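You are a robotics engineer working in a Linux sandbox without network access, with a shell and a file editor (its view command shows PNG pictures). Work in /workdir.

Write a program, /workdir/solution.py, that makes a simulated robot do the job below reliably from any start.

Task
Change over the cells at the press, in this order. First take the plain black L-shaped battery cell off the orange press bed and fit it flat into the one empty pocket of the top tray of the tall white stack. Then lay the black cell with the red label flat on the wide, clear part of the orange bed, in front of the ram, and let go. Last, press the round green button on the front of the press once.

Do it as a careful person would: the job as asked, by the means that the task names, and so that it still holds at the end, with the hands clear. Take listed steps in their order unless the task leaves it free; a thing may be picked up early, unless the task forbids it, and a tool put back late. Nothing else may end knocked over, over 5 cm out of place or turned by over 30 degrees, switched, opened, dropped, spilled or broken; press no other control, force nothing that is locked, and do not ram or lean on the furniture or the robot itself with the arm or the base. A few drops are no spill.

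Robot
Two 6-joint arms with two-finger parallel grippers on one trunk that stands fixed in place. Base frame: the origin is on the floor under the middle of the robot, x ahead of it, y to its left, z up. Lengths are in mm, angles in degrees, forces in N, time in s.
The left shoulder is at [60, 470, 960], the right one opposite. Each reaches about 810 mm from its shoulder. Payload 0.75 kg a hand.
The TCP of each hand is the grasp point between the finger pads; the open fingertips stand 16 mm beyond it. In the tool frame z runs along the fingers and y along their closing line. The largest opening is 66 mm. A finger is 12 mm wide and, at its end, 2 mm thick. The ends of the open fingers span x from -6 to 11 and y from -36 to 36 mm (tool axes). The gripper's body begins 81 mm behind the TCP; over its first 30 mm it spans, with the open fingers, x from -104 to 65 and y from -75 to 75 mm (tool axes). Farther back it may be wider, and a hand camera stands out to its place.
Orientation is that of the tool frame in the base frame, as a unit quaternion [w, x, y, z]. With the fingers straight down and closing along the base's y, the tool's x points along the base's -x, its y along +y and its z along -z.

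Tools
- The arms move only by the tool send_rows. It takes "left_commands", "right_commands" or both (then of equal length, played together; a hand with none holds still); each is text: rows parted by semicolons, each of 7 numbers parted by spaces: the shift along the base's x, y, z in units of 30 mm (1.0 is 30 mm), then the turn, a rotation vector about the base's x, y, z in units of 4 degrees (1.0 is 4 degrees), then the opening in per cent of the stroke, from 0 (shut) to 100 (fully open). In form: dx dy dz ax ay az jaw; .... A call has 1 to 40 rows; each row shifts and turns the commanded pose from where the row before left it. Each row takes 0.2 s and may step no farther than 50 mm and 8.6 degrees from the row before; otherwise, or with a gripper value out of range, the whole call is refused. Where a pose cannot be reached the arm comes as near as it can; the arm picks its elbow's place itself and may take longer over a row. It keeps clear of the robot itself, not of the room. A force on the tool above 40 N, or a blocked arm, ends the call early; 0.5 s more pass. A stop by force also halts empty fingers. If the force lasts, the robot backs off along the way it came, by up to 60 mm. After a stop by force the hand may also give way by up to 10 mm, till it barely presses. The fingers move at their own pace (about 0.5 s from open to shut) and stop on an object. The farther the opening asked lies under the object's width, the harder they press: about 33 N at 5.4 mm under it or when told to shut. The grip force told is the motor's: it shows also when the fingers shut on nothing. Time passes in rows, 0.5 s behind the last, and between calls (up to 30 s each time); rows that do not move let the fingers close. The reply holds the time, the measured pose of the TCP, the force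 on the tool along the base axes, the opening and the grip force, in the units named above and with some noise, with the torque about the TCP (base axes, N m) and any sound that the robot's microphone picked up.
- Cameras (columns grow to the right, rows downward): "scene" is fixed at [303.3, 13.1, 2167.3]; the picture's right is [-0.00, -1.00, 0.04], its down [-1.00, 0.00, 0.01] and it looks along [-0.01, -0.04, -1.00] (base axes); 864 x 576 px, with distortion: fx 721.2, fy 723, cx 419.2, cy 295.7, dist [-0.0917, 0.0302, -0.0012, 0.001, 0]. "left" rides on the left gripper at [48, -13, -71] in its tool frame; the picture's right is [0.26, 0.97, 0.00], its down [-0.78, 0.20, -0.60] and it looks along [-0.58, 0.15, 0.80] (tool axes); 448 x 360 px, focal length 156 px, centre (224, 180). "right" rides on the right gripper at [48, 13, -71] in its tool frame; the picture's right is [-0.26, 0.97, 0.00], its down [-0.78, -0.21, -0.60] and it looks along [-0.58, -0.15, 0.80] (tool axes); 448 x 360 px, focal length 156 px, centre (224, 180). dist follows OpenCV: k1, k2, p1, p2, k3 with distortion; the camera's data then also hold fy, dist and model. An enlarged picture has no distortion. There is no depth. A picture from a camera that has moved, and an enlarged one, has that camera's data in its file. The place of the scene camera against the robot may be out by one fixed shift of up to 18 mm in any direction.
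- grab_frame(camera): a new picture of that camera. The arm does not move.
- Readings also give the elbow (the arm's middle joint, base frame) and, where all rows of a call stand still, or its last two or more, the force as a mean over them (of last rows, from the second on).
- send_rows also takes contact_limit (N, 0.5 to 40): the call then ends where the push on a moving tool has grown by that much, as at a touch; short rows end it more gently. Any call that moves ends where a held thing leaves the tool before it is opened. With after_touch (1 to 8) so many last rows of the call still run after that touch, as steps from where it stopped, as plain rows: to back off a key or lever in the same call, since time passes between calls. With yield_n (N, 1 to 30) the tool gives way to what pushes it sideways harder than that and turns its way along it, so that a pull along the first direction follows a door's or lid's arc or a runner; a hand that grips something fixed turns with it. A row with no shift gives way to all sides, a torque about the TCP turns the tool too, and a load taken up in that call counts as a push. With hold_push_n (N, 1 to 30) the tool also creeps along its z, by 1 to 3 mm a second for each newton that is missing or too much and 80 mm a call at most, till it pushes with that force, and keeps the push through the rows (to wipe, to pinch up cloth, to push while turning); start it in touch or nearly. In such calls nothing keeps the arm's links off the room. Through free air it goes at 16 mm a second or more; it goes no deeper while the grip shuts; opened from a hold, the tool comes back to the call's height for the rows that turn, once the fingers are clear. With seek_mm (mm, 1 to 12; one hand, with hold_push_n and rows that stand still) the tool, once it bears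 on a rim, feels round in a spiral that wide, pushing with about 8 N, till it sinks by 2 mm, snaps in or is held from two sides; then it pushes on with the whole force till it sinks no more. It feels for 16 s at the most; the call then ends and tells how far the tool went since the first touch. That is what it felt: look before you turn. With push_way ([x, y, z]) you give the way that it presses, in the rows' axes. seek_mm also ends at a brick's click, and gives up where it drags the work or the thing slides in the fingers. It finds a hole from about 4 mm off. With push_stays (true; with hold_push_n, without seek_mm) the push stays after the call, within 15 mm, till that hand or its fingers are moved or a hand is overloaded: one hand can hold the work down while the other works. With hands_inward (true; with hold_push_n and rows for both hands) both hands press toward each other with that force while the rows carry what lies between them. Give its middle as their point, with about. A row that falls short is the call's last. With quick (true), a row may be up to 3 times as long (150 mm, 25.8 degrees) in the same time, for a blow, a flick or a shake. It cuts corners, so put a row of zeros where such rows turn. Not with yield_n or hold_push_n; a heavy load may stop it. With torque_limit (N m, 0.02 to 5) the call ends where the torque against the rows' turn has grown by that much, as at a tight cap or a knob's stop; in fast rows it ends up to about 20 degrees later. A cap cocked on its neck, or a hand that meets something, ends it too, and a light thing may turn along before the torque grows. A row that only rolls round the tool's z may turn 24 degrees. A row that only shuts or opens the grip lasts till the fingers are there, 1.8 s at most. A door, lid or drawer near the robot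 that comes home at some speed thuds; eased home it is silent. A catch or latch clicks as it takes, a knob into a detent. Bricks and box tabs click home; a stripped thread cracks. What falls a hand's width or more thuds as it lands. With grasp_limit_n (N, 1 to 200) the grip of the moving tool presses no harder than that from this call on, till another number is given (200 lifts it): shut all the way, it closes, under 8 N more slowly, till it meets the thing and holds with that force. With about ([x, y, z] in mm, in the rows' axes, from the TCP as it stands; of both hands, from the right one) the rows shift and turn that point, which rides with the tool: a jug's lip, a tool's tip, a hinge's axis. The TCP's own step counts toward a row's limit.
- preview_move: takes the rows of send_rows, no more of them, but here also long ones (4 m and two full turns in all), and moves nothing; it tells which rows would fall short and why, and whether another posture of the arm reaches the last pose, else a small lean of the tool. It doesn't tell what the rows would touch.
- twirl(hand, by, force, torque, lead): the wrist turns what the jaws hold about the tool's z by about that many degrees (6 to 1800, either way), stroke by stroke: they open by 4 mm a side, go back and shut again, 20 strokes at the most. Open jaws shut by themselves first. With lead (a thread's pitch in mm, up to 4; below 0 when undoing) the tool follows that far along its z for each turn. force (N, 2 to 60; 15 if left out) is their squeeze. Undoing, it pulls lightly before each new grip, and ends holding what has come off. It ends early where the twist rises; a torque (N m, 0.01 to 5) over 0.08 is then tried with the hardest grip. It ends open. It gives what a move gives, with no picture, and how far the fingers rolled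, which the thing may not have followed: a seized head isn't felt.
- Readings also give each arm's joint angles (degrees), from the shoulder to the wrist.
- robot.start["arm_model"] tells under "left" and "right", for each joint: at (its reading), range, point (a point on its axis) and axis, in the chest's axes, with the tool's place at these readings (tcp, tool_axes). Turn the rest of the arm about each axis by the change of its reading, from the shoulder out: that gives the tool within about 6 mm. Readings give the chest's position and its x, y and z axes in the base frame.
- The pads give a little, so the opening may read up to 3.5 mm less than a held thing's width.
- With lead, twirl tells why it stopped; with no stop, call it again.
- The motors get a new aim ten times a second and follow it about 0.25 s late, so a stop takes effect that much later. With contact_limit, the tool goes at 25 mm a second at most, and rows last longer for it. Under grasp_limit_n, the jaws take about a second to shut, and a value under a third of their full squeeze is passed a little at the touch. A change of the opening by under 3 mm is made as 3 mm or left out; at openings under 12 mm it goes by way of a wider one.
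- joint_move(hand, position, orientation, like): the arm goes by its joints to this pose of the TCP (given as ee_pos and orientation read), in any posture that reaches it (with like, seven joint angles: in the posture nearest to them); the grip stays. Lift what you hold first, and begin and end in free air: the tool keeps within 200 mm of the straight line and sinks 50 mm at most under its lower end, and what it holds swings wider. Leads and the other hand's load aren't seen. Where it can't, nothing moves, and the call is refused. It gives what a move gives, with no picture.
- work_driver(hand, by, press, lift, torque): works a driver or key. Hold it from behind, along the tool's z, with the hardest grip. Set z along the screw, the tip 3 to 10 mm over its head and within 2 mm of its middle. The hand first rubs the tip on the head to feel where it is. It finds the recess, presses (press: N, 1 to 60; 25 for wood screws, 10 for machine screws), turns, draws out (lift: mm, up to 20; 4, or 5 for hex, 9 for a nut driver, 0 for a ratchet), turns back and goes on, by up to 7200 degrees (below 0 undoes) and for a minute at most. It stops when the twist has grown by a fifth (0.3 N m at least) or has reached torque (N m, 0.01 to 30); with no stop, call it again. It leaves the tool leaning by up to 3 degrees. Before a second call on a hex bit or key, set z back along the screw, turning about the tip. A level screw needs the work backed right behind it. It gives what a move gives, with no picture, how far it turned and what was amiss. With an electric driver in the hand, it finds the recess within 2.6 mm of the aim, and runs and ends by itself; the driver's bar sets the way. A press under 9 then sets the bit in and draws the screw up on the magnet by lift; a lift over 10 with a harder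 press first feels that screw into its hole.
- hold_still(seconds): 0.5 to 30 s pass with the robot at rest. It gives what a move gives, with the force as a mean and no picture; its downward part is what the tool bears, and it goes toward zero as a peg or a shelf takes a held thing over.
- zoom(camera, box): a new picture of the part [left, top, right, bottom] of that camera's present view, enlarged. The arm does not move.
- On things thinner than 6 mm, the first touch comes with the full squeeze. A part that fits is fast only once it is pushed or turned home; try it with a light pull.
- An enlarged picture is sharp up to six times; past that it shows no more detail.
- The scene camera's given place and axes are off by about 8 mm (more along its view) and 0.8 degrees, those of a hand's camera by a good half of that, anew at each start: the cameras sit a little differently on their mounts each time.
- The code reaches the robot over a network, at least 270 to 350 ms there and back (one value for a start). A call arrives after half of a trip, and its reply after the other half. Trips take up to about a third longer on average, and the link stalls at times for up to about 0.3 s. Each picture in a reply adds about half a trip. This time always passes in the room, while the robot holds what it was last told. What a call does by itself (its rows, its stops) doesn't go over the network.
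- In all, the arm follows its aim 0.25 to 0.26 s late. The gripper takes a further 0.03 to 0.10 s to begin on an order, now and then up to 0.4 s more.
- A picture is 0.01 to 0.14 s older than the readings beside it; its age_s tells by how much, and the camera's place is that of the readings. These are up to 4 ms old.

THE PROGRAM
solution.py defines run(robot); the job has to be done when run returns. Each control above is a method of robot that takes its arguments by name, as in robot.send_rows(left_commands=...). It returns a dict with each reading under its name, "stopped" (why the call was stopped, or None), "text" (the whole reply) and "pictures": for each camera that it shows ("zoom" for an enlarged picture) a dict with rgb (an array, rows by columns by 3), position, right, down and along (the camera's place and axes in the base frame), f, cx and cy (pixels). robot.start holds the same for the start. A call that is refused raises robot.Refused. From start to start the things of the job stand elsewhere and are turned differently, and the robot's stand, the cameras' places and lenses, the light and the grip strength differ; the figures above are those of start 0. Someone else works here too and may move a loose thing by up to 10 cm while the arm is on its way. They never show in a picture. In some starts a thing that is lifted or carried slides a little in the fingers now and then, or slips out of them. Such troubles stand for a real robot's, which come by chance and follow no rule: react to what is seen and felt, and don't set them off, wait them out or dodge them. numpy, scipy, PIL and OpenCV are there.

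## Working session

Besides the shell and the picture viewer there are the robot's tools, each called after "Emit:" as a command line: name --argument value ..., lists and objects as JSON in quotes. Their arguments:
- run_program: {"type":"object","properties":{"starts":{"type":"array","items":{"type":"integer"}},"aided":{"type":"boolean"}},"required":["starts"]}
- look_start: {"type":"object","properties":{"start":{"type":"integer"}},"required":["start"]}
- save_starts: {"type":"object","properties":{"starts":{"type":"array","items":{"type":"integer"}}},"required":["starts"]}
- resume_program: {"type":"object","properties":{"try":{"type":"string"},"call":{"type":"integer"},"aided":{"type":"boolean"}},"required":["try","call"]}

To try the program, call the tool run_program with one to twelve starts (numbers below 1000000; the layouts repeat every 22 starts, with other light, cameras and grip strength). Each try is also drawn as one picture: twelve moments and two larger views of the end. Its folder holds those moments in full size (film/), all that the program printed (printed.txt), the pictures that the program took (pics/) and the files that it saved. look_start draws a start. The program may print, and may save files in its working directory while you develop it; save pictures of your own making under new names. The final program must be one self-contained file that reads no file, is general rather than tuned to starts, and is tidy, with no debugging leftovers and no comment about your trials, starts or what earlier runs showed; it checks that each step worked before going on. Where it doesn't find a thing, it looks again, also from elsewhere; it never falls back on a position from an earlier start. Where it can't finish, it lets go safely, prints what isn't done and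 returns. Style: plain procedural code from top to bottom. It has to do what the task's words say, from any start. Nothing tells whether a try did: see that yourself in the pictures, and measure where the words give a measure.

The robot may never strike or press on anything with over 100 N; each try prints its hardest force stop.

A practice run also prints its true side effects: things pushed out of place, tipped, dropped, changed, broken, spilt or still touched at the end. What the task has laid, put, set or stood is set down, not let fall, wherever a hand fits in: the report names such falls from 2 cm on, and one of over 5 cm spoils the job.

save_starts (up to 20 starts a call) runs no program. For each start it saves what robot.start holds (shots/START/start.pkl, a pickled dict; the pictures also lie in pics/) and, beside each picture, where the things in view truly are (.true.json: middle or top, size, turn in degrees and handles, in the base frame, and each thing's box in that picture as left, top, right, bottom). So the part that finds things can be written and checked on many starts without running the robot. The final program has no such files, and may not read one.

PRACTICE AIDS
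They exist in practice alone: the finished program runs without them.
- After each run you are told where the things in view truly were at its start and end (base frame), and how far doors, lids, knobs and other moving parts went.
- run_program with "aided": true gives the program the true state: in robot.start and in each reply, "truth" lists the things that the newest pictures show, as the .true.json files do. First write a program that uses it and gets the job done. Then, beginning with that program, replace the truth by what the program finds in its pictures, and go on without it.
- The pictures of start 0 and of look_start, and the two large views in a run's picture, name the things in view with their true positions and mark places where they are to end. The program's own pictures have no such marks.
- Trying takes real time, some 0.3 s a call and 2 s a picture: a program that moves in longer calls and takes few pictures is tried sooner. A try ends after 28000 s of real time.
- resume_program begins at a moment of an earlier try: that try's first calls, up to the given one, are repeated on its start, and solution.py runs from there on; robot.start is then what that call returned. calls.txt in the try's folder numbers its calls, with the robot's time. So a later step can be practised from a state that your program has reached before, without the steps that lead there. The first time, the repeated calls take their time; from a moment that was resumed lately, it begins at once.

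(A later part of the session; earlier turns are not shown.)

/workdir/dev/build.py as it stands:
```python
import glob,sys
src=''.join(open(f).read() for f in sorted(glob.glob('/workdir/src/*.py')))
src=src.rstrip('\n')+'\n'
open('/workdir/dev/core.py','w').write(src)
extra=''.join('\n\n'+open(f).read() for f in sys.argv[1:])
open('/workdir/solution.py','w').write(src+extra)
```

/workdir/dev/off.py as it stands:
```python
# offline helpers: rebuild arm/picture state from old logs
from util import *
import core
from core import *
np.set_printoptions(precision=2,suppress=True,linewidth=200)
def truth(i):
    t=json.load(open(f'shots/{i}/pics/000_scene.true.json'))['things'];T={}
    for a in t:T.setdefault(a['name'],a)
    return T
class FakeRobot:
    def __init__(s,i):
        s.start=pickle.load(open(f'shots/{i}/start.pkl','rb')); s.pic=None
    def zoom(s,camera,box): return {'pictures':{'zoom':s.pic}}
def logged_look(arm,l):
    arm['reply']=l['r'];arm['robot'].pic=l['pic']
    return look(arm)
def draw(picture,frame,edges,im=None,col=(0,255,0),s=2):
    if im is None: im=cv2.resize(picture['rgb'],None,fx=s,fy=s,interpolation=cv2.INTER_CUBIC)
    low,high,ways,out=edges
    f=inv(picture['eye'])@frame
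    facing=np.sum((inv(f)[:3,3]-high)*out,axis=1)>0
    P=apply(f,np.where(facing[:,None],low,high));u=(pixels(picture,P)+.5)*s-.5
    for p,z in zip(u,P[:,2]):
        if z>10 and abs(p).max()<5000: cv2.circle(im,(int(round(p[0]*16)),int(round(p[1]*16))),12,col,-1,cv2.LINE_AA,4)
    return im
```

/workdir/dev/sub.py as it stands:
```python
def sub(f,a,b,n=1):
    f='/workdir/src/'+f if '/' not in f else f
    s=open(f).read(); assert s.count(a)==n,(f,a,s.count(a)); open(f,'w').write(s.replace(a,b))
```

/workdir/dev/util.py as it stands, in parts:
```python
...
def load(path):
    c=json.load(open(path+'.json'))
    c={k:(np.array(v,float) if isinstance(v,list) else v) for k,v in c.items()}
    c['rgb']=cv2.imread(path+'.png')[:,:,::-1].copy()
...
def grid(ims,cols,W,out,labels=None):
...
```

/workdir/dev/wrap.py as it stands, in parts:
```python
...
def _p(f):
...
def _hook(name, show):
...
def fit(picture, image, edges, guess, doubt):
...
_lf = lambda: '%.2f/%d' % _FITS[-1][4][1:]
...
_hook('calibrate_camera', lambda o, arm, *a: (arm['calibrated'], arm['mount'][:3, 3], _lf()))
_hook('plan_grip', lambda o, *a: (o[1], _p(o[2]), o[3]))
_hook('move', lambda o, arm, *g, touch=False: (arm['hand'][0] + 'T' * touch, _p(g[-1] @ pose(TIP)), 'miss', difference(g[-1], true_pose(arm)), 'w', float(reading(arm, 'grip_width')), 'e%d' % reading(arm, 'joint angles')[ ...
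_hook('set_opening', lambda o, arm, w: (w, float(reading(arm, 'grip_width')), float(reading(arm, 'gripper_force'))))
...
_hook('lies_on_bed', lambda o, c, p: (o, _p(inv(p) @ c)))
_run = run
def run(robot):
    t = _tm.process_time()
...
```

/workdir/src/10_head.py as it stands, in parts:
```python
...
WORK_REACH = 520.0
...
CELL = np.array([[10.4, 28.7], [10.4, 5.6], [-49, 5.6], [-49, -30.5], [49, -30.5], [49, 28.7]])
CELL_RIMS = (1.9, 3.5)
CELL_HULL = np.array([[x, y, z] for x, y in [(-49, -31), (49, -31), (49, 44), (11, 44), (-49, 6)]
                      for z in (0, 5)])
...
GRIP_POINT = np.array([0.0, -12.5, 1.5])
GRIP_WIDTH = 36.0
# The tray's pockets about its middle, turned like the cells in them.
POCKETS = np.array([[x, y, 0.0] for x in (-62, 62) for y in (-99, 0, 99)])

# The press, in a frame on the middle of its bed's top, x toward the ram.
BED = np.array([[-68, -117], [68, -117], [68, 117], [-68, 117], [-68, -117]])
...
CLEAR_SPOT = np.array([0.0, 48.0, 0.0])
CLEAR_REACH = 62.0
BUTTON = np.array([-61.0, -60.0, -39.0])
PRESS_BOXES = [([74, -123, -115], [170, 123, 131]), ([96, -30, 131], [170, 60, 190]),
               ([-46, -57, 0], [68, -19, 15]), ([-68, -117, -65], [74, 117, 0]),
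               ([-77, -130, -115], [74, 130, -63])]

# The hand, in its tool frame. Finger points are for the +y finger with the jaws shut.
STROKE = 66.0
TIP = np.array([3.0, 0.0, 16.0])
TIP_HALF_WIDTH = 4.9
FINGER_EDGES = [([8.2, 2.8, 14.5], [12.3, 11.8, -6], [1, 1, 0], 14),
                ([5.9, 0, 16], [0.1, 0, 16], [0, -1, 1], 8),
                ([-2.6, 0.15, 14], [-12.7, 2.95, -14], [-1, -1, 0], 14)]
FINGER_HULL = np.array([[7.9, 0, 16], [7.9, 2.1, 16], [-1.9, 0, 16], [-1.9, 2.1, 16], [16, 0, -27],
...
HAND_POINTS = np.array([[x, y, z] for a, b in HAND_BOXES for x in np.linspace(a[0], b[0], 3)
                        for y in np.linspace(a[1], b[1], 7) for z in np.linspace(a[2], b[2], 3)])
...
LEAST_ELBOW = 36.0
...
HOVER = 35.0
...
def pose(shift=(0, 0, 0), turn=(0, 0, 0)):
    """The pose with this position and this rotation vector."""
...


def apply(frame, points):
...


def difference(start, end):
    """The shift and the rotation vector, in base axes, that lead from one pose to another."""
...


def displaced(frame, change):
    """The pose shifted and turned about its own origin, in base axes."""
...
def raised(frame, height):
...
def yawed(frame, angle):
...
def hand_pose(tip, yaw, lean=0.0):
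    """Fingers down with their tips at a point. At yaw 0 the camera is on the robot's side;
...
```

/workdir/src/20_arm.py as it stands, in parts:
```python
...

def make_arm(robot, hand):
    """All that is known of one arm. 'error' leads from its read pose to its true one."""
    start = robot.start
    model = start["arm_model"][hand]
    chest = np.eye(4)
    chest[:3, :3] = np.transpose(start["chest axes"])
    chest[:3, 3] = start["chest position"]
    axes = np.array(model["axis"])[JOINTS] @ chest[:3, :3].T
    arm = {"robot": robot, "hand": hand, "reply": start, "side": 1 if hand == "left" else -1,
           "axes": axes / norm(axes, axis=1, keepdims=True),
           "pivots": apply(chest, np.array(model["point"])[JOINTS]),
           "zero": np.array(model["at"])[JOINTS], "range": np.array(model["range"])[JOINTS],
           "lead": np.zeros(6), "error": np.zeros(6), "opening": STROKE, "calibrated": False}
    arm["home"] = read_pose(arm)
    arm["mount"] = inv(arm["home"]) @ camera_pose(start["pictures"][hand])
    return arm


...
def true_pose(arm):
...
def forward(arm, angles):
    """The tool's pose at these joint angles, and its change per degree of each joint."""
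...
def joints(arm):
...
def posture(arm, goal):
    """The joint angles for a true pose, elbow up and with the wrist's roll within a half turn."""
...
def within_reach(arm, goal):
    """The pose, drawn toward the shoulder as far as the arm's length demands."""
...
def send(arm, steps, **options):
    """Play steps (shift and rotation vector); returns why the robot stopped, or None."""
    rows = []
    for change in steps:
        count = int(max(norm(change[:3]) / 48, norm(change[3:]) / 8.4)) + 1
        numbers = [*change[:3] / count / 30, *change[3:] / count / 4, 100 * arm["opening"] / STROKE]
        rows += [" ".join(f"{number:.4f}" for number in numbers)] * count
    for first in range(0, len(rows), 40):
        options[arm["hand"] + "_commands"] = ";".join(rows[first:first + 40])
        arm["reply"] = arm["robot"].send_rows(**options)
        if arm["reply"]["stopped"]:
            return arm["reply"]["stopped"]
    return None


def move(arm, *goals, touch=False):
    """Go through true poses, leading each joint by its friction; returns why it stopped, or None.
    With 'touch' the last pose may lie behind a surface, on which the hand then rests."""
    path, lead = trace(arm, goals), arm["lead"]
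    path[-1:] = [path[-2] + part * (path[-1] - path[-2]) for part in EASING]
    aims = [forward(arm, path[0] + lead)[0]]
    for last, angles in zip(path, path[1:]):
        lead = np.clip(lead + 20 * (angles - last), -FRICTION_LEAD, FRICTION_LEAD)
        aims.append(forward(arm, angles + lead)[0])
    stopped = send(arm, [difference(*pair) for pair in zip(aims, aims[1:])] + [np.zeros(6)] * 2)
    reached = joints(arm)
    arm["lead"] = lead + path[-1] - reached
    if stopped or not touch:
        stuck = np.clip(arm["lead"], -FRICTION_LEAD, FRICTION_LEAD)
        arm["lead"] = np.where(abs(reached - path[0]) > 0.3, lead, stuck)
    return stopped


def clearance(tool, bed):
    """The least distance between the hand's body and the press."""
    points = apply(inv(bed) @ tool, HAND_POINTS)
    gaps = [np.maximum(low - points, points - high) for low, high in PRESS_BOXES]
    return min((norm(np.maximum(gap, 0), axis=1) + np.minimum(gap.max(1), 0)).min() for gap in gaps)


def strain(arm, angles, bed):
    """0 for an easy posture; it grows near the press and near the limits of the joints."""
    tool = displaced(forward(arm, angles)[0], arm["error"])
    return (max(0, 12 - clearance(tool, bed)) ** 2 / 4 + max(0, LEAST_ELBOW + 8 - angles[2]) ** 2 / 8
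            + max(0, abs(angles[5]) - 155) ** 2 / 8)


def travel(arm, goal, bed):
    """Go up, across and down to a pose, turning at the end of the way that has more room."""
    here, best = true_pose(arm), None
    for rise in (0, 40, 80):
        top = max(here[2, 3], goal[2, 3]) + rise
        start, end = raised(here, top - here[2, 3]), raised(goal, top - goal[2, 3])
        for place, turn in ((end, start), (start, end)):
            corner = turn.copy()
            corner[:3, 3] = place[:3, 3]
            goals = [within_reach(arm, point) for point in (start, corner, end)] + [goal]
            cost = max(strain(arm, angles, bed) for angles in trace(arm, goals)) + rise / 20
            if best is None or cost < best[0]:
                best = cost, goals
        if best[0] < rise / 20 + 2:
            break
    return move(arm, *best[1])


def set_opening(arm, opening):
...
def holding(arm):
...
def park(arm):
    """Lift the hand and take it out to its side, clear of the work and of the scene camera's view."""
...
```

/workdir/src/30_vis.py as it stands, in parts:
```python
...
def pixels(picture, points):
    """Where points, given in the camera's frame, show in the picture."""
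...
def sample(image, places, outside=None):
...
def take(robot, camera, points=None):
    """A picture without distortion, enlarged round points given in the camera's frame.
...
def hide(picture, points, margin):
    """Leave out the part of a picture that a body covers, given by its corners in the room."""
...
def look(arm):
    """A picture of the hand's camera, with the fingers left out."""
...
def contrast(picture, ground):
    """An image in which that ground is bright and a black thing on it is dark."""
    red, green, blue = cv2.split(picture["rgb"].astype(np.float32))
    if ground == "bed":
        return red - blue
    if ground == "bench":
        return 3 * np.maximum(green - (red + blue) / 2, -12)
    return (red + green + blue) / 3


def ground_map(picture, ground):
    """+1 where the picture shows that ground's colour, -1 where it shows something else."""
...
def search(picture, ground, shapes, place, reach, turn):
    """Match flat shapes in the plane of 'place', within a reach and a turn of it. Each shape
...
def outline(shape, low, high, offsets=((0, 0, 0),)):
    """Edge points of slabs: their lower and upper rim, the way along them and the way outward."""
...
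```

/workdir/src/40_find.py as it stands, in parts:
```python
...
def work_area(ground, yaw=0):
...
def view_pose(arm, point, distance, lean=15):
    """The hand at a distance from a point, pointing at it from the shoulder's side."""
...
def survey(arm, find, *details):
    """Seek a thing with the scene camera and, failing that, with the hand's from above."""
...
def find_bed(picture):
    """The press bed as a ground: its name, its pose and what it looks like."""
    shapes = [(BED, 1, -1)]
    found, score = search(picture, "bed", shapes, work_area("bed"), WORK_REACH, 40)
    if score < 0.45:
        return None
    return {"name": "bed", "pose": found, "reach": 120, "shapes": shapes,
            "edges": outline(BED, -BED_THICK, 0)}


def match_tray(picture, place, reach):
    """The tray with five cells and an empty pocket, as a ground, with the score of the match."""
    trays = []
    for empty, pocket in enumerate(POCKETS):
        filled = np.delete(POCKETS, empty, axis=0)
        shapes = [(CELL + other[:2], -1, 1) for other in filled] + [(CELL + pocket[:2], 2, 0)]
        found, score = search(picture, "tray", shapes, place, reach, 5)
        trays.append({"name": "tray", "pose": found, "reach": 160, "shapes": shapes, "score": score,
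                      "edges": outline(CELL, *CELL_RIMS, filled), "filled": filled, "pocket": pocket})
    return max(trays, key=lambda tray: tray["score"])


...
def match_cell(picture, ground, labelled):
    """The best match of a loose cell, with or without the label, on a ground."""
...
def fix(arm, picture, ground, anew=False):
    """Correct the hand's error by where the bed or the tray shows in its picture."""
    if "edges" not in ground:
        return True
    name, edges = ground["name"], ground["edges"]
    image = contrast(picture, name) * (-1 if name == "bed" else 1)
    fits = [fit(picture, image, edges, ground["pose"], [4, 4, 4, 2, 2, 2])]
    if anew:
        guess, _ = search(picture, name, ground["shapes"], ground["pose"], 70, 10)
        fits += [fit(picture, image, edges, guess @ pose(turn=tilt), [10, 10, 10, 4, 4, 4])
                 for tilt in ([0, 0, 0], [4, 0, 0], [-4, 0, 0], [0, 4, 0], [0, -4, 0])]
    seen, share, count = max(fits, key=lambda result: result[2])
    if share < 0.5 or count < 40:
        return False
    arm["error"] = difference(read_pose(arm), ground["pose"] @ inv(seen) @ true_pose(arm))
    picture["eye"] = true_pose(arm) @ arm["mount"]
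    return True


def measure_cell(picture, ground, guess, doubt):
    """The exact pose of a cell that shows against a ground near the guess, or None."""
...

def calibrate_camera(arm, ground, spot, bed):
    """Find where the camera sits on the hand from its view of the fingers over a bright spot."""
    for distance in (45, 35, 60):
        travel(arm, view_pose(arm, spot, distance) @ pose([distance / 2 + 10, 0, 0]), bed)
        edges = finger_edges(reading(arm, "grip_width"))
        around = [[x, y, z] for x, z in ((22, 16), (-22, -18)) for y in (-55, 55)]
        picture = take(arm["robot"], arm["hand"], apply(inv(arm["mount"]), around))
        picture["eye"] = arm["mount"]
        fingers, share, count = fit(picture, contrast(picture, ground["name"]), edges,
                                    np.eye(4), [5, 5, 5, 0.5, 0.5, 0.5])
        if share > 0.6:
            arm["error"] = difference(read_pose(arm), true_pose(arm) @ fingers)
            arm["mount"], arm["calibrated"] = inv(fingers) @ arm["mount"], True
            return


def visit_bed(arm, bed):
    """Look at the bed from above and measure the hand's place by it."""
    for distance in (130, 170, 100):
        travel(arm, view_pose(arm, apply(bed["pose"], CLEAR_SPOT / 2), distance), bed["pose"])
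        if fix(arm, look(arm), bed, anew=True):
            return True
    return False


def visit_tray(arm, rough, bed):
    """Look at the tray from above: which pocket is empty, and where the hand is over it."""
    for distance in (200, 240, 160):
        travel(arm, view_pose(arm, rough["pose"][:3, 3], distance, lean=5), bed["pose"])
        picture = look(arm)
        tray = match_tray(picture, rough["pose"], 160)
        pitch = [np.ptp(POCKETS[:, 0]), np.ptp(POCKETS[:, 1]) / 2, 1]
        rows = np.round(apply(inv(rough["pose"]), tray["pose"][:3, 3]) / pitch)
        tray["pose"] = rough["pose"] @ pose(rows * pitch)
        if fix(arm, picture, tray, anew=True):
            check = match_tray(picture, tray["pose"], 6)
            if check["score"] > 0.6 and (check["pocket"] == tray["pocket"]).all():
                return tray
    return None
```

View /workdir/start0/pics/000_scene.png

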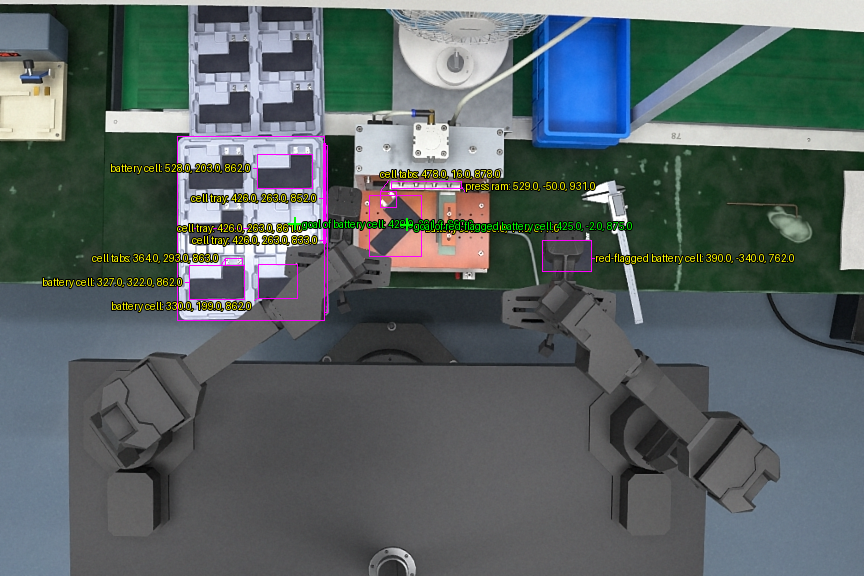

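```bash
cd /workdir; cp -r src /tmp/src_010; python3 - <<'E'
import sys; sys.path.insert(0,'dev')
from sub import sub
# head
sub('10_head.py','''POCKETS = np.array([[x, y, 0.0] for x in (-62, 62) for y in (-99, 0, 99)])
''','''POCKETS = np.array([[x, y, 0.0] for x in (-62, 62) for y in (-99, 0, 99)])
STACK_BOX = ([-132, -165, -100], [132, 165, 7])
''')
sub('10_head.py','''BUTTON = np.array([-61.0, -60.0, -39.0])
''','')
sub('10_head.py','''               ([-77, -130, -115], [74, 130, -63])]
''','''               ([-77, -130, -115], [74, 130, -63])]

# The green button on the press. In its own frame x points up and z out of its face;
# the stroke counter is given in that frame, and so is the lean of the hand that presses it.
BUTTON = np.array([-61.0, -60.0, -39.0])
BUTTON_RADIUS = 10.9
COUNTER = ([-14, 72, -6], [14, 134, -6])
BUTTON_LEAN = -28
''')
# arm
sub('20_arm.py','''"lead": np.zeros(6), "error": np.zeros(6), "opening": STROKE, "calibrated": False}''','''"lead": np.zeros(6), "error": np.zeros(6), "opening": STROKE, "calibrated": False,
           "obstacles": obstacles}''')
sub('20_arm.py','def make_arm(robot, hand):','def make_arm(robot, hand, obstacles):')
sub('20_arm.py','''    if stopped or not touch:
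        stuck''','''    if stopped:
        arm["lead"] = np.zeros(6)
    elif not touch:
        stuck''')
sub('20_arm.py','''def clearance(tool, bed):
    """The least distance between the hand's body and the press."""
    points = apply(inv(bed) @ tool, HAND_POINTS)
    gaps = [np.maximum(low - points, points - high) for low, high in PRESS_BOXES]
    return min((norm(np.maximum(gap, 0), axis=1) + np.minimum(gap.max(1), 0)).min() for gap in gaps)


def strain(arm, angles, bed):
    """0 for an easy posture; it grows near the press and near the limits of the joints."""
    tool = displaced(forward(arm, angles)[0], arm["error"])
    return (max(0, 12 - clearance(tool, bed)) ** 2 / 4 + max(0, LEAST_ELBOW + 8 - angles[2]) ** 2 / 8
            + max(0, abs(angles[5]) - 155) ** 2 / 8)


def travel(arm, goal, bed):''','''def clearance(arm, tool):
    """The least distance between the hand's body and the obstacles found so far."""
    least = np.inf
    for frame, low, high in arm["obstacles"]:
        points = apply(inv(frame) @ tool, HAND_POINTS)
        gap = np.maximum(low - points, points - high)
        least = min(least, (norm(np.maximum(gap, 0), axis=1) + np.minimum(gap.max(1), 0)).min())
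    return least


def strain(arm, angles):
    """0 for an easy posture; it grows near obstacles and near the limits of the joints."""
    tool = displaced(forward(arm, angles)[0], arm["error"])
    return (max(0, 12 - clearance(arm, tool)) ** 2 / 4 + max(0, LEAST_ELBOW + 8 - angles[2]) ** 2 / 8
            + max(0, abs(angles[5]) - 155) ** 2 / 8)


def travel(arm, goal):''')
sub('20_arm.py','strain(arm, angles, bed) for','strain(arm, angles) for')
# vis
sub('30_vis.py','ground == "bench"','ground in ("bench", "button")',2)
# find
sub('40_find.py','''"reach": 120, "shapes": shapes,
            "edges"''','''"reach": 120, "slack": 3.0, "shapes": shapes,
            "edges"''')
sub('40_find.py','''"reach": 160, "shapes": shapes, "score": score,
                      "edges": outline(CELL, *CELL_RIMS, filled), "filled": filled, "pocket": pocket})''','''"reach": 160, "slack": 1.2, "shapes": shapes,
                      "edges": outline(CELL, *CELL_RIMS, filled), "filled": filled, "pocket": pocket,
                      "score": score})''')
sub('40_find.py','''    fits = [fit(picture, image, edges, ground["pose"], [4, 4, 4, 2, 2, 2])]
''','''    fits = [fit(picture, image, edges, ground["pose"], [4, 4, 4, 2, 2, 2])]
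    if fits[0][1] < 0.7:
        fits.append(fit(picture, image, edges, ground["pose"], [8, 8, 5, 3, 3, 3]))
''')
sub('40_find.py','if share < 0.5 or count < 40:','if share < 0.5 or count < (40 if anew else 25):')
sub('40_find.py','def calibrate_camera(arm, ground, spot, bed):','def calibrate_camera(arm, ground, spot):')
sub('40_find.py','pose([distance / 2 + 10, 0, 0]), bed)','pose([distance / 2 + 10, 0, 0]))')
sub('40_find.py','CLEAR_SPOT / 2), distance), bed["pose"])','CLEAR_SPOT / 2), distance))')
sub('40_find.py','def visit_tray(arm, rough, bed):','def visit_tray(arm, rough):')
sub('40_find.py','lean=5), bed["pose"])','lean=5))')
E
cat > src/50_do.py <<'E'
# ---------------------------------------------------------------- moving a cell

def look_again(arm, ground, guess):
    """Measure the hand and a loose cell from where the hand is; returns the cell and the picture."""
    picture = look(arm)
    fix(arm, picture, ground)
    return measure_cell(picture, ground, guess, [4, 4, 3, 2, 2, 2]), picture


def locate(arm, grounds, labelled, ground, guess):
    """Find the loose cell: at the guess, then near it, then anywhere.
    Returns its ground, its exact pose and the picture that shows it."""
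    if guess is not None:
        cell, picture = look_again(arm, ground, guess)
        if cell is not None:
            return ground, cell, picture
    for _ in range(3):
        if guess is None:
            ground, guess = survey(arm, find_cell, grounds, labelled) or (None, None)
        if guess is None:
            break
        for distance in (110, 150):
            travel(arm, view_pose(arm, guess[:3, 3], distance))
            picture = look(arm)
            if fix(arm, picture, ground, anew=True):
                cell, _ = match_cell(picture, ground, labelled)
                if cell is not None:
                    return ground, cell, picture
        guess = None
    return None, None, None


def plan_grip(arm, cell, targets, picture, ground, failed):
    """Choose how to hold the cell across its long arm, so that the hand has reach and room at
    both ends and the fingertips come down on free ground. Returns the cost, the hand's pose in
    the cell's frame, the opening to come down with, the target and the choice made."""
    free, plans = ground_map(picture, ground["name"]), []
    for flip in (0, 180):
        for lean in (0, 8, -8, 15, -15, 22, 28, -22):
            lift = TIP_HALF_WIDTH * abs(np.sin(np.radians(lean)))
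            grip = hand_pose(GRIP_POINT + [0, 0, lift], flip, lean)
            arrival, target = min((strain(arm, posture(arm, raised(place, 10) @ grip)) + rank, rank)
                                  for rank, place in enumerate(targets))
            for aside in (0, -4.5, 4.5, -9, 9):
                opening = min(STROKE, GRIP_WIDTH + 12 + 2 * abs(aside))
                tips = GRIP_POINT + [[x, aside + y * (opening / 2 + 1), 0] for x in (-5, 0, 5) for y in (-1, 1)]
                places = pixels(picture, apply(inv(picture["eye"]) @ cell, tips))
                blocked = np.mean(sample(free, places[None], outside=0.0) < -0.5)
                start = pose([0, aside, 0]) @ grip
                cost = (strain(arm, posture(arm, raised(cell, 10) @ start)) + arrival + 20 * blocked
                        + ((lean - 5) / 15) ** 2 + abs(aside) / 9 + 6 * failed.count((flip, lean, aside)))
                plans.append((cost, start, opening, targets[target], (flip, lean, aside)))
    return min(plans, key=lambda plan: plan[0])


def pick(arm, cell, grip, opening, ground):
    """Bring the fingertips down on the ground beside the cell, grip it and lift it.
    Returns the cell's pose in the hand, or None with the hand empty and clear."""
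    stopped = travel(arm, within_reach(arm, raised(cell @ grip, HOVER)))
    settled = False
    for step, height in enumerate((10, -2, -4, -6, None)):
        cell, _ = look_again(arm, ground, cell)
        if stopped or cell is None:
            break
        miss = difference(true_pose(arm), cell @ grip)
        settled = miss[2] > -0.4 * step and norm(miss[:2]) < 4
        if settled or height is None:
            break
        arm["opening"] = opening
        stopped = move(arm, raised(cell @ grip, height), touch=height < 0)
    if settled:
        held = inv(true_pose(arm)) @ cell @ pose([0, grip[1, 3] - GRIP_POINT[1], 0])
        set_opening(arm, 0)
        if holding(arm):
            move(arm, within_reach(arm, raised(true_pose(arm), HOVER)))
        if holding(arm):
            return held
    let_go(arm)
    return None


def let_go(arm):
    """Open a little where the hand is, lift it clear and open it fully."""
    if arm["opening"] < GRIP_WIDTH:
        set_opening(arm, GRIP_WIDTH + 4)
    move(arm, raised(true_pose(arm), 12), within_reach(arm, raised(true_pose(arm), HOVER)))
    set_opening(arm, STROKE)


def look_with_cell(arm, ground, held):
    """Measure the hand's pose over the ground; returns the cell's pose in the hand."""
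    picture, tool = look(arm), true_pose(arm)
    for doubt in ([3, 0.7, 0.7, 1, 1.5, 1], [8, 1, 2, 1, 6, 1]):
        cell = measure_cell(picture, ground, tool @ held, doubt)
        if cell is not None:
            held = inv(tool) @ cell
            break
    hide(picture, apply(tool @ held, CELL_HULL), 1.5)
    fix(arm, picture, ground)
    return held


def put(arm, held, target, ground):
    """Carry the cell over the target, line it up, set it down and let go.
    Returns False if it left the fingers before that."""
    travel(arm, within_reach(arm, raised(target, HOVER) @ inv(held)))
    for step in range(12):
        if not holding(arm):
            break
        held = look_with_cell(arm, ground, held)
        miss = difference(true_pose(arm) @ held, target)
        off = max(norm(miss[:2]), norm(miss[3:])) / ground["slack"] / (1 + step / 8)
        if miss[2] > -2.5 and off < 2:
            break
        down = (miss[2] > -18 and off < 1) or step > 9
        move(arm, raised(target, -1.5 if down else 12) @ inv(held), touch=down)
    kept = holding(arm)
    let_go(arm)
    return kept


def lies_in_pocket(cell, pocket):
    corners = apply(inv(pocket) @ cell, np.c_[CELL, 0 * CELL[:, 0]])
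    return abs(corners[:, :2] - CELL).max() < 5.5 and corners[:, 2].max() < 3


def lies_on_bed(cell, spot):
    corners = apply(inv(spot) @ cell, np.c_[CELL, 0 * CELL[:, 0]])
    return abs(corners[:, :2]).max() < CLEAR_REACH and corners[:, 2].max() < 4


def transfer(arm, labelled, grounds, goal, targets, lies_right):
    """Move a cell to one of the targets on the goal's ground, until it is seen to lie right."""
    ground, cell, failed = None, None, []
    for tries_left in range(8, -1, -1):
        ground, cell, picture = locate(arm, grounds, labelled, ground, cell)
        if cell is None:
            return False
        if ground is goal and lies_right(cell, targets[0]):
            return True
        cost, grip, opening, target, choice = plan_grip(arm, cell, targets, picture, ground, failed)
        if cost > 60 or not tries_left:
            return False
        held = pick(arm, cell, grip, opening, ground)
        if held is None:
            failed.append(choice)
        else:
            ground, cell = (goal, target) if put(arm, held, target, goal) else (None, None)


E
cat > src/60_button.py <<'E'
# ---------------------------------------------------------------- the button

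def look_at(arm, points):
    """An enlarged picture of the hand's camera round points in the room."""
    eye = true_pose(arm) @ arm["mount"]
    picture = take(arm["robot"], arm["hand"], apply(inv(eye), points))
    picture["eye"] = eye
    return picture


def measure_button(arm, guess):
    """The pose of the green disc near a guess, or None."""
    picture = look_at(arm, apply(guess, [[x, y, 0] for x in (-35, 35) for y in (-35, 35)]))
    outward = np.array([[np.cos(angle), np.sin(angle), 0] for angle in np.radians(range(0, 360, 8))])
    rim = BUTTON_RADIUS * outward
    rough, score = search(picture, "button", [(rim[:, :2], 1, -1)], guess, 24, 0)
    rough[:3, :3] = guess[:3, :3]
    edges = rim, rim, np.cross([0, 0, 1], outward), outward
    face, share, _ = fit(picture, -contrast(picture, "button"), edges, rough, [3, 3, 3, 0.3, 0.3, 0.1])
    return face if score > 0.4 and share > 0.6 else None


def read_counter(arm, face):
    """Which parts of the press's stroke counter are lit, at two pixels a millimetre."""
    low, high = COUNTER
    x, y = np.meshgrid(np.arange(low[0], high[0], 0.5), np.arange(low[1], high[1], 0.5), indexing="ij")
    points = apply(face, np.dstack([x, y, 0 * x + low[2]]))
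    picture = look_at(arm, points.reshape(-1, 3))
    glow = sample(contrast(picture, "bed"), pixels(picture, apply(inv(picture["eye"]), points)))
    return (glow > max(50, 0.65 * np.percentile(glow, 98))).astype(np.uint8)


def counter_changed(before, after):
    """Whether a segment came on or went out, however the two views are laid on each other."""
    def unmatched(first, second):
        return int(np.sum(first > cv2.dilate(second, np.ones((3, 3), np.uint8))))

    shifted = [np.roll(after, (x, y), (0, 1)) for x in range(-6, 7) for y in range(-8, 9)]
    least = min(unmatched(before, other) + unmatched(other, before) for other in shifted)
    return min(before.sum(), after.sum()) > 100 and least > 15


def before_button(face, distance):
    """The hand with the leading corner of its fingertips this far before the button's middle."""
    lean = np.radians(abs(BUTTON_LEAN))
    corner = TIP_HALF_WIDTH * np.array([np.cos(lean), 0, -np.sin(lean)])
    return face @ hand_pose([0, 0, distance] - corner, 0, BUTTON_LEAN)


def face_button(arm, face):
    """Line the open fingers up before the button; returns its pose, or None."""
    for step in range(6):
        move(arm, before_button(face, 12))
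        face = measure_button(arm, face)
        if face is None or norm(difference(true_pose(arm), before_button(face, 12))[:3]) < 1.5 + step / 2:
            break
    return face


def press_button(arm, bed):
    """Press the green button, and a second time only if the press neither clicked nor counted."""
    expected = bed["pose"] @ pose(BUTTON, [0, -90, 0])
    travel(arm, before_button(expected, 70))
    for distance in (35, 50, 25):
        move(arm, before_button(expected, distance))
        face = measure_button(arm, expected)
        if face is not None:
            break
    done, count = False, None
    for depth in (6, 9, 12, None):
        face = None if face is None else face_button(arm, face)
        if face is None:
            break
        before, count = count, read_counter(arm, face)
        done = before is not None and counter_changed(before, count)
        if done or depth is None:
            break
        set_opening(arm, 0)
        arm["sounds"] = ""
        move(arm, before_button(face, -depth), touch=True)
        move(arm, before_button(face, 20))
        set_opening(arm, STROKE)
        send(arm, [np.zeros(6)] * 12)
        done = "click" in arm["sounds"]
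        if done:
            break
    move(arm, before_button(expected, 70))
    return done


E
cat > src/70_run.py <<'E'
# ---------------------------------------------------------------- the job

def change_over(left, right, obstacles):
    """Do the three steps in their order; returns what is not done, or None."""
    park(left)
    park(right)
    bed = survey(left, find_bed)
    if not bed:
        return "the press bed was not found; nothing was moved"
    obstacles += [(bed["pose"], *box) for box in PRESS_BOXES]
    tray = survey(left, find_tray)
    tray = tray and visit_tray(left, tray)
    if not tray:
        return "the empty pocket was not found; nothing was moved"
    obstacles.append((tray["pose"], *STACK_BOX))
    bench = {"name": "bench", "pose": work_area("bench"), "reach": WORK_REACH}

    pocket = tray["pose"] @ pose(tray["pocket"])
    calibrate_camera(left, tray, pocket[:3, 3])
    if not transfer(left, False, [bed, tray, bench], tray, [pocket], lies_in_pocket):
        return "the plain cell is not in its pocket, the red-label cell not laid, the button not pressed"
    park(left)

    spot = bed["pose"] @ pose(CLEAR_SPOT)
    spots = [yawed(spot, yaw) for yaw in (-90, 0, 180, 90)]
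    if visit_bed(right, bed):
        calibrate_camera(right, bed, spot[:3, 3])
    if not transfer(right, True, [bench, bed], bed, spots, lies_on_bed):
        return "the red-label cell does not lie on the bed, the button is not pressed"

    if not press_button(right, bed):
        return "the press did not answer to the green button"
    return None


def run(robot):
    obstacles = []
    left, right = make_arm(robot, "left", obstacles), make_arm(robot, "right", obstacles)
    missing = change_over(left, right, obstacles)
    park(left)
    park(right)
    print(f"Not done: {missing}." if missing else "Done.")
E
python3 - <<'E'
import sys; sys.path.insert(0,'/workdir/dev')
from sub import sub
sub('20_arm.py','''           "obstacles": obstacles}''','''           "obstacles": obstacles, "sounds": ""}''')
sub('20_arm.py','''        if arm["reply"]["stopped"]:
''','''        arm["sounds"] += " ".join(line for line in arm["reply"]["text"].split("\\n") if "heard" in line)
        if arm["reply"]["stopped"]:
''')
w='/workdir/dev/wrap.py'
sub(w,"'T' * touch","'T' * bool(touch)")
sub(w,"(o[1], _p(o[2]), o[3]))","(round(o[0], 1), o[2], _p(o[3]), o[4]))")
sub(w,"_run = run\n","_hook('measure_button', lambda o, arm, g: (o is not None and (inv(g) @ o)[:3, 3], _lf()))\n_hook('counter_changed', lambda o, a, b: (o, a.sum(), b.sum()))\n_hook('press_button', lambda o, *a: o)\n_run = run\n")
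E
python3 dev/build.py dev/wrap.py
cat > dev/t15.py <<'E'
from off import *
out,press,mount,error=pickle.load(open('runs/011_start1/log.pkl','rb'))
R=FakeRobot(1); arm=make_arm(R,'right',[]); arm['mount']=mount; arm['error']=error; arm['calibrated']=True
face0=press@pose(BUTTON,[0,-90,0]); ims=[]; cs={}
for tag,p,z,tool,reply in out:
    arm['reply']=reply; R.pic=z
    f=measure_button(arm,face0)
    print(tag,None if f is None else (inv(face0)@f)[:3,3], apply(inv(face0)@tool,TIP))
    c=read_counter(arm,f if f is not None else face0); cs[tag]=c
    ims+= [z['rgb'],np.dstack([c[::-1,::-1]*255]*3)]
    print(c.sum())
for a in cs:
    print(a,[counter_changed(cs[a],cs[b]) for b in cs])
grid(ims,4,400,'v/a.png')
E
python3 dev/t15.py
```

```text
70 None [-2.07 -2.79 72.99]
1172
50 None [-0.64 -0.93 48.4 ]
1662
25 None [ 0.65 -1.02 24.59]
1516
12 None [ 2.88  3.38 11.89]
1463
in None [-3.16  3.97 -5.71]
1381
out None [-3.04  3.58 -2.  ]
1308
late None [-3.07  3.63 -2.08]
1374
70 [False, True, True, True, True, True, True]
50 [True, False, True, True, True, True, True]
25 [True, True, False, True, True, True, True]
12 [True, True, True, False, True, True, True]
in [True, True, True, True, False, True, True]
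out [True, True, True, True, True, False, True]
late [True, True, True, True, True, True, False]
```

View /workdir/v/a.png

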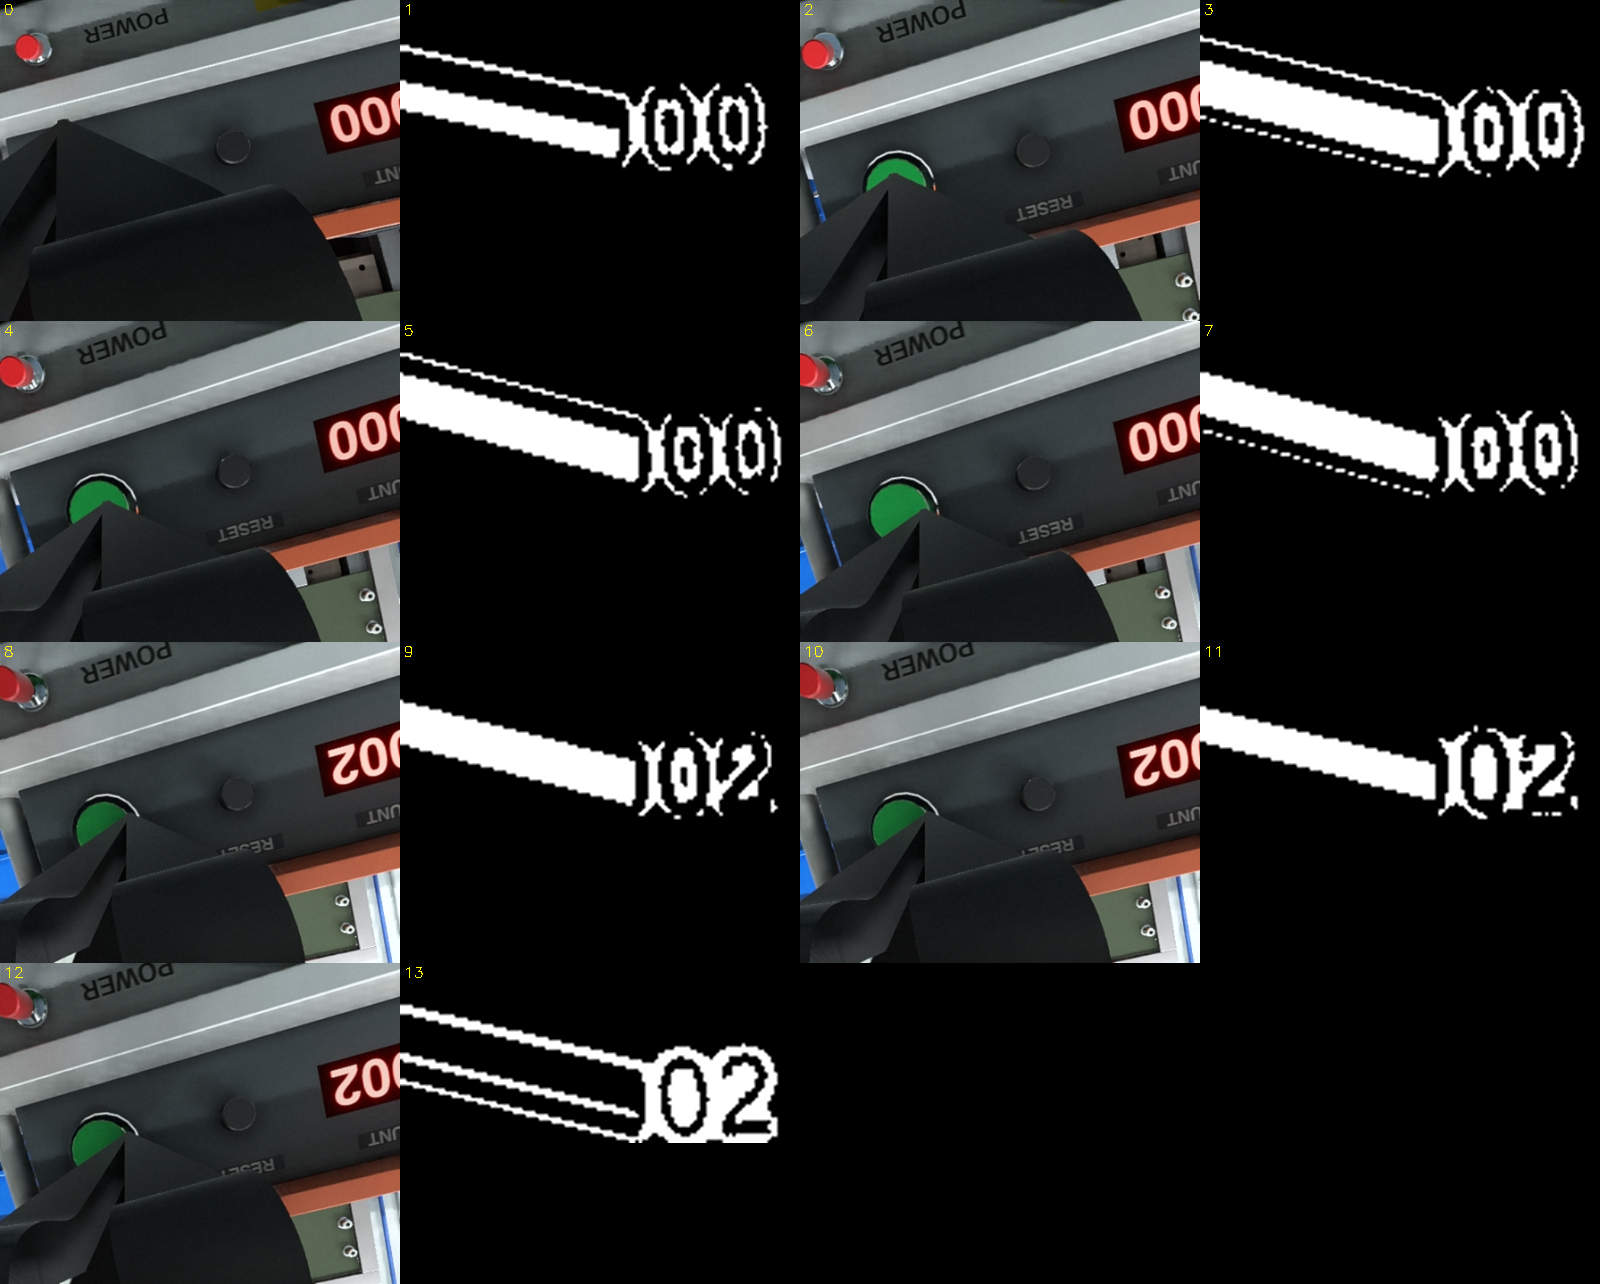

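```bash
cd /workdir; python3 - <<'E'
import sys; sys.path.insert(0,'/workdir/dev')
from sub import sub
sub('60_button.py','''    glow = sample(contrast(picture, "bed"), pixels(picture, apply(inv(picture["eye"]), points)))
    return (glow > max(50, 0.65 * np.percentile(glow, 98))).astype(np.uint8)''','''    red = sample(picture["rgb"], pixels(picture, apply(inv(picture["eye"]), points)))[..., 0]
    return (red > max(120, 0.75 * np.percentile(red, 98))).astype(np.uint8)''')
sub('60_button.py','Whether a segment came on or went out,','Whether a digit has changed,')
E
python3 dev/build.py dev/wrap.py
cat > dev/t16.py <<'E'
from off import *
for i in range(22):
    R=FakeRobot(i); T=json.load(open(f'shots/{i}/pics/000_scene.true.json'))['things']
    if i==0: print([ (t['name'],{k:v for k,v in t.items() if k not in('name','box')}) for t in T if 'cell' in t['name'] or 'bed' in t['name']][:30])
    break
E
python3 dev/t16.py | cut -c1-3000; ls dev/t1[0-4].py; grep -l plan_grip dev/t*.py
```

```text
[('battery cell', {'centre': [430.0, 11.0, 877.0], 'size': [98.0, 61.0, 4.0], 'yaw': -44.0, 'tilt': 0, 'foot_top_z': [875.0, 879.0]}), ('red-flagged battery cell', {'centre': [390.0, -340.0, 762.0], 'size': [98.0, 61.0, 4.0], 'yaw': -90.0, 'tilt': 0, 'foot_top_z': [760.0, 764.0]}), ('orange press bed', {'top': [425.0, -2.0, 875.0], 'size': [132.0, 128.0], 'yaw': -90.0}), ('cell tabs', {'centre': [368.0, 169.0, 863.0], 'moves': 'turns', 'axis': [0.03, -1.0, 0.0], 'pivot': [360.0, 200.0, 861.0], 'now': 12.7, 'shut_open': [0.0, 20.0]}), ('battery cell', {'centre': [330.0, 199.0, 862.0], 'size': [98.0, 61.0, 4.0], 'yaw': -89.0, 'tilt': 0, 'foot_top_z': [860.0, 864.0]}), ('cell tabs', {'centre': [478.0, 16.0, 878.0], 'moves': 'turns', 'axis': [0.72, -0.7, 0.0], 'pivot': [451.0, 33.0, 876.0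], 'now': 18.0, 'shut_open': [0.0, 20.0]}), ('cell tray', {'centre': [426.0, 263.0, 861.0], 'size': [264.0, 330.0, 12.0], 'yaw': -89.0, 'tilt': 0, 'foot_top_z': [855.0, 867.0]}), ('cell tabs', {'centre': [364.0, 293.0, 863.0], 'moves': 'turns', 'axis': [0.03, -1.0, 0.0], 'pivot': [357.0, 323.0, 861.0], 'now': 17.4, 'shut_open': [0.0, 20.0]}), ('cell tray', {'centre': [426.0, 263.0, 852.0], 'size': [264.0, 330.0, 12.0], 'yaw': -89.0, 'tilt': 0, 'foot_top_z': [845.0, 858.0]}), ('battery cell', {'centre': [528.0, 203.0, 862.0], 'size': [98.0, 61.0, 4.0], 'yaw': -89.0, 'tilt': 0, 'foot_top_z': [860.0, 864.0]}), ('cell tray', {'centre': [426.0, 263.0, 842.0], 'size': [264.0, 330.0, 12.0], 'yaw': -89.0, 'tilt': 0, 'foot_top_z': [836.0, 848.0]}), ('cell tray', {'centre': [426.0, 263.0, 833.0], 'size': [264.0, 330.0, 12.0], 'yaw': -89.0, 'tilt': 0, 'foot_top_z': [826.0, 839.0]}), ('battery cell', {'centre': [327.0, 322.0, 862.0], 'size': [98.0, 61.0, 4.0], 'yaw': -89.0, 'tilt': 0, 'foot_top_z': [860.0, 864.0]})]
dev/t10.py
dev/t11.py
dev/t12.py
dev/t13.py
dev/t14.py
```

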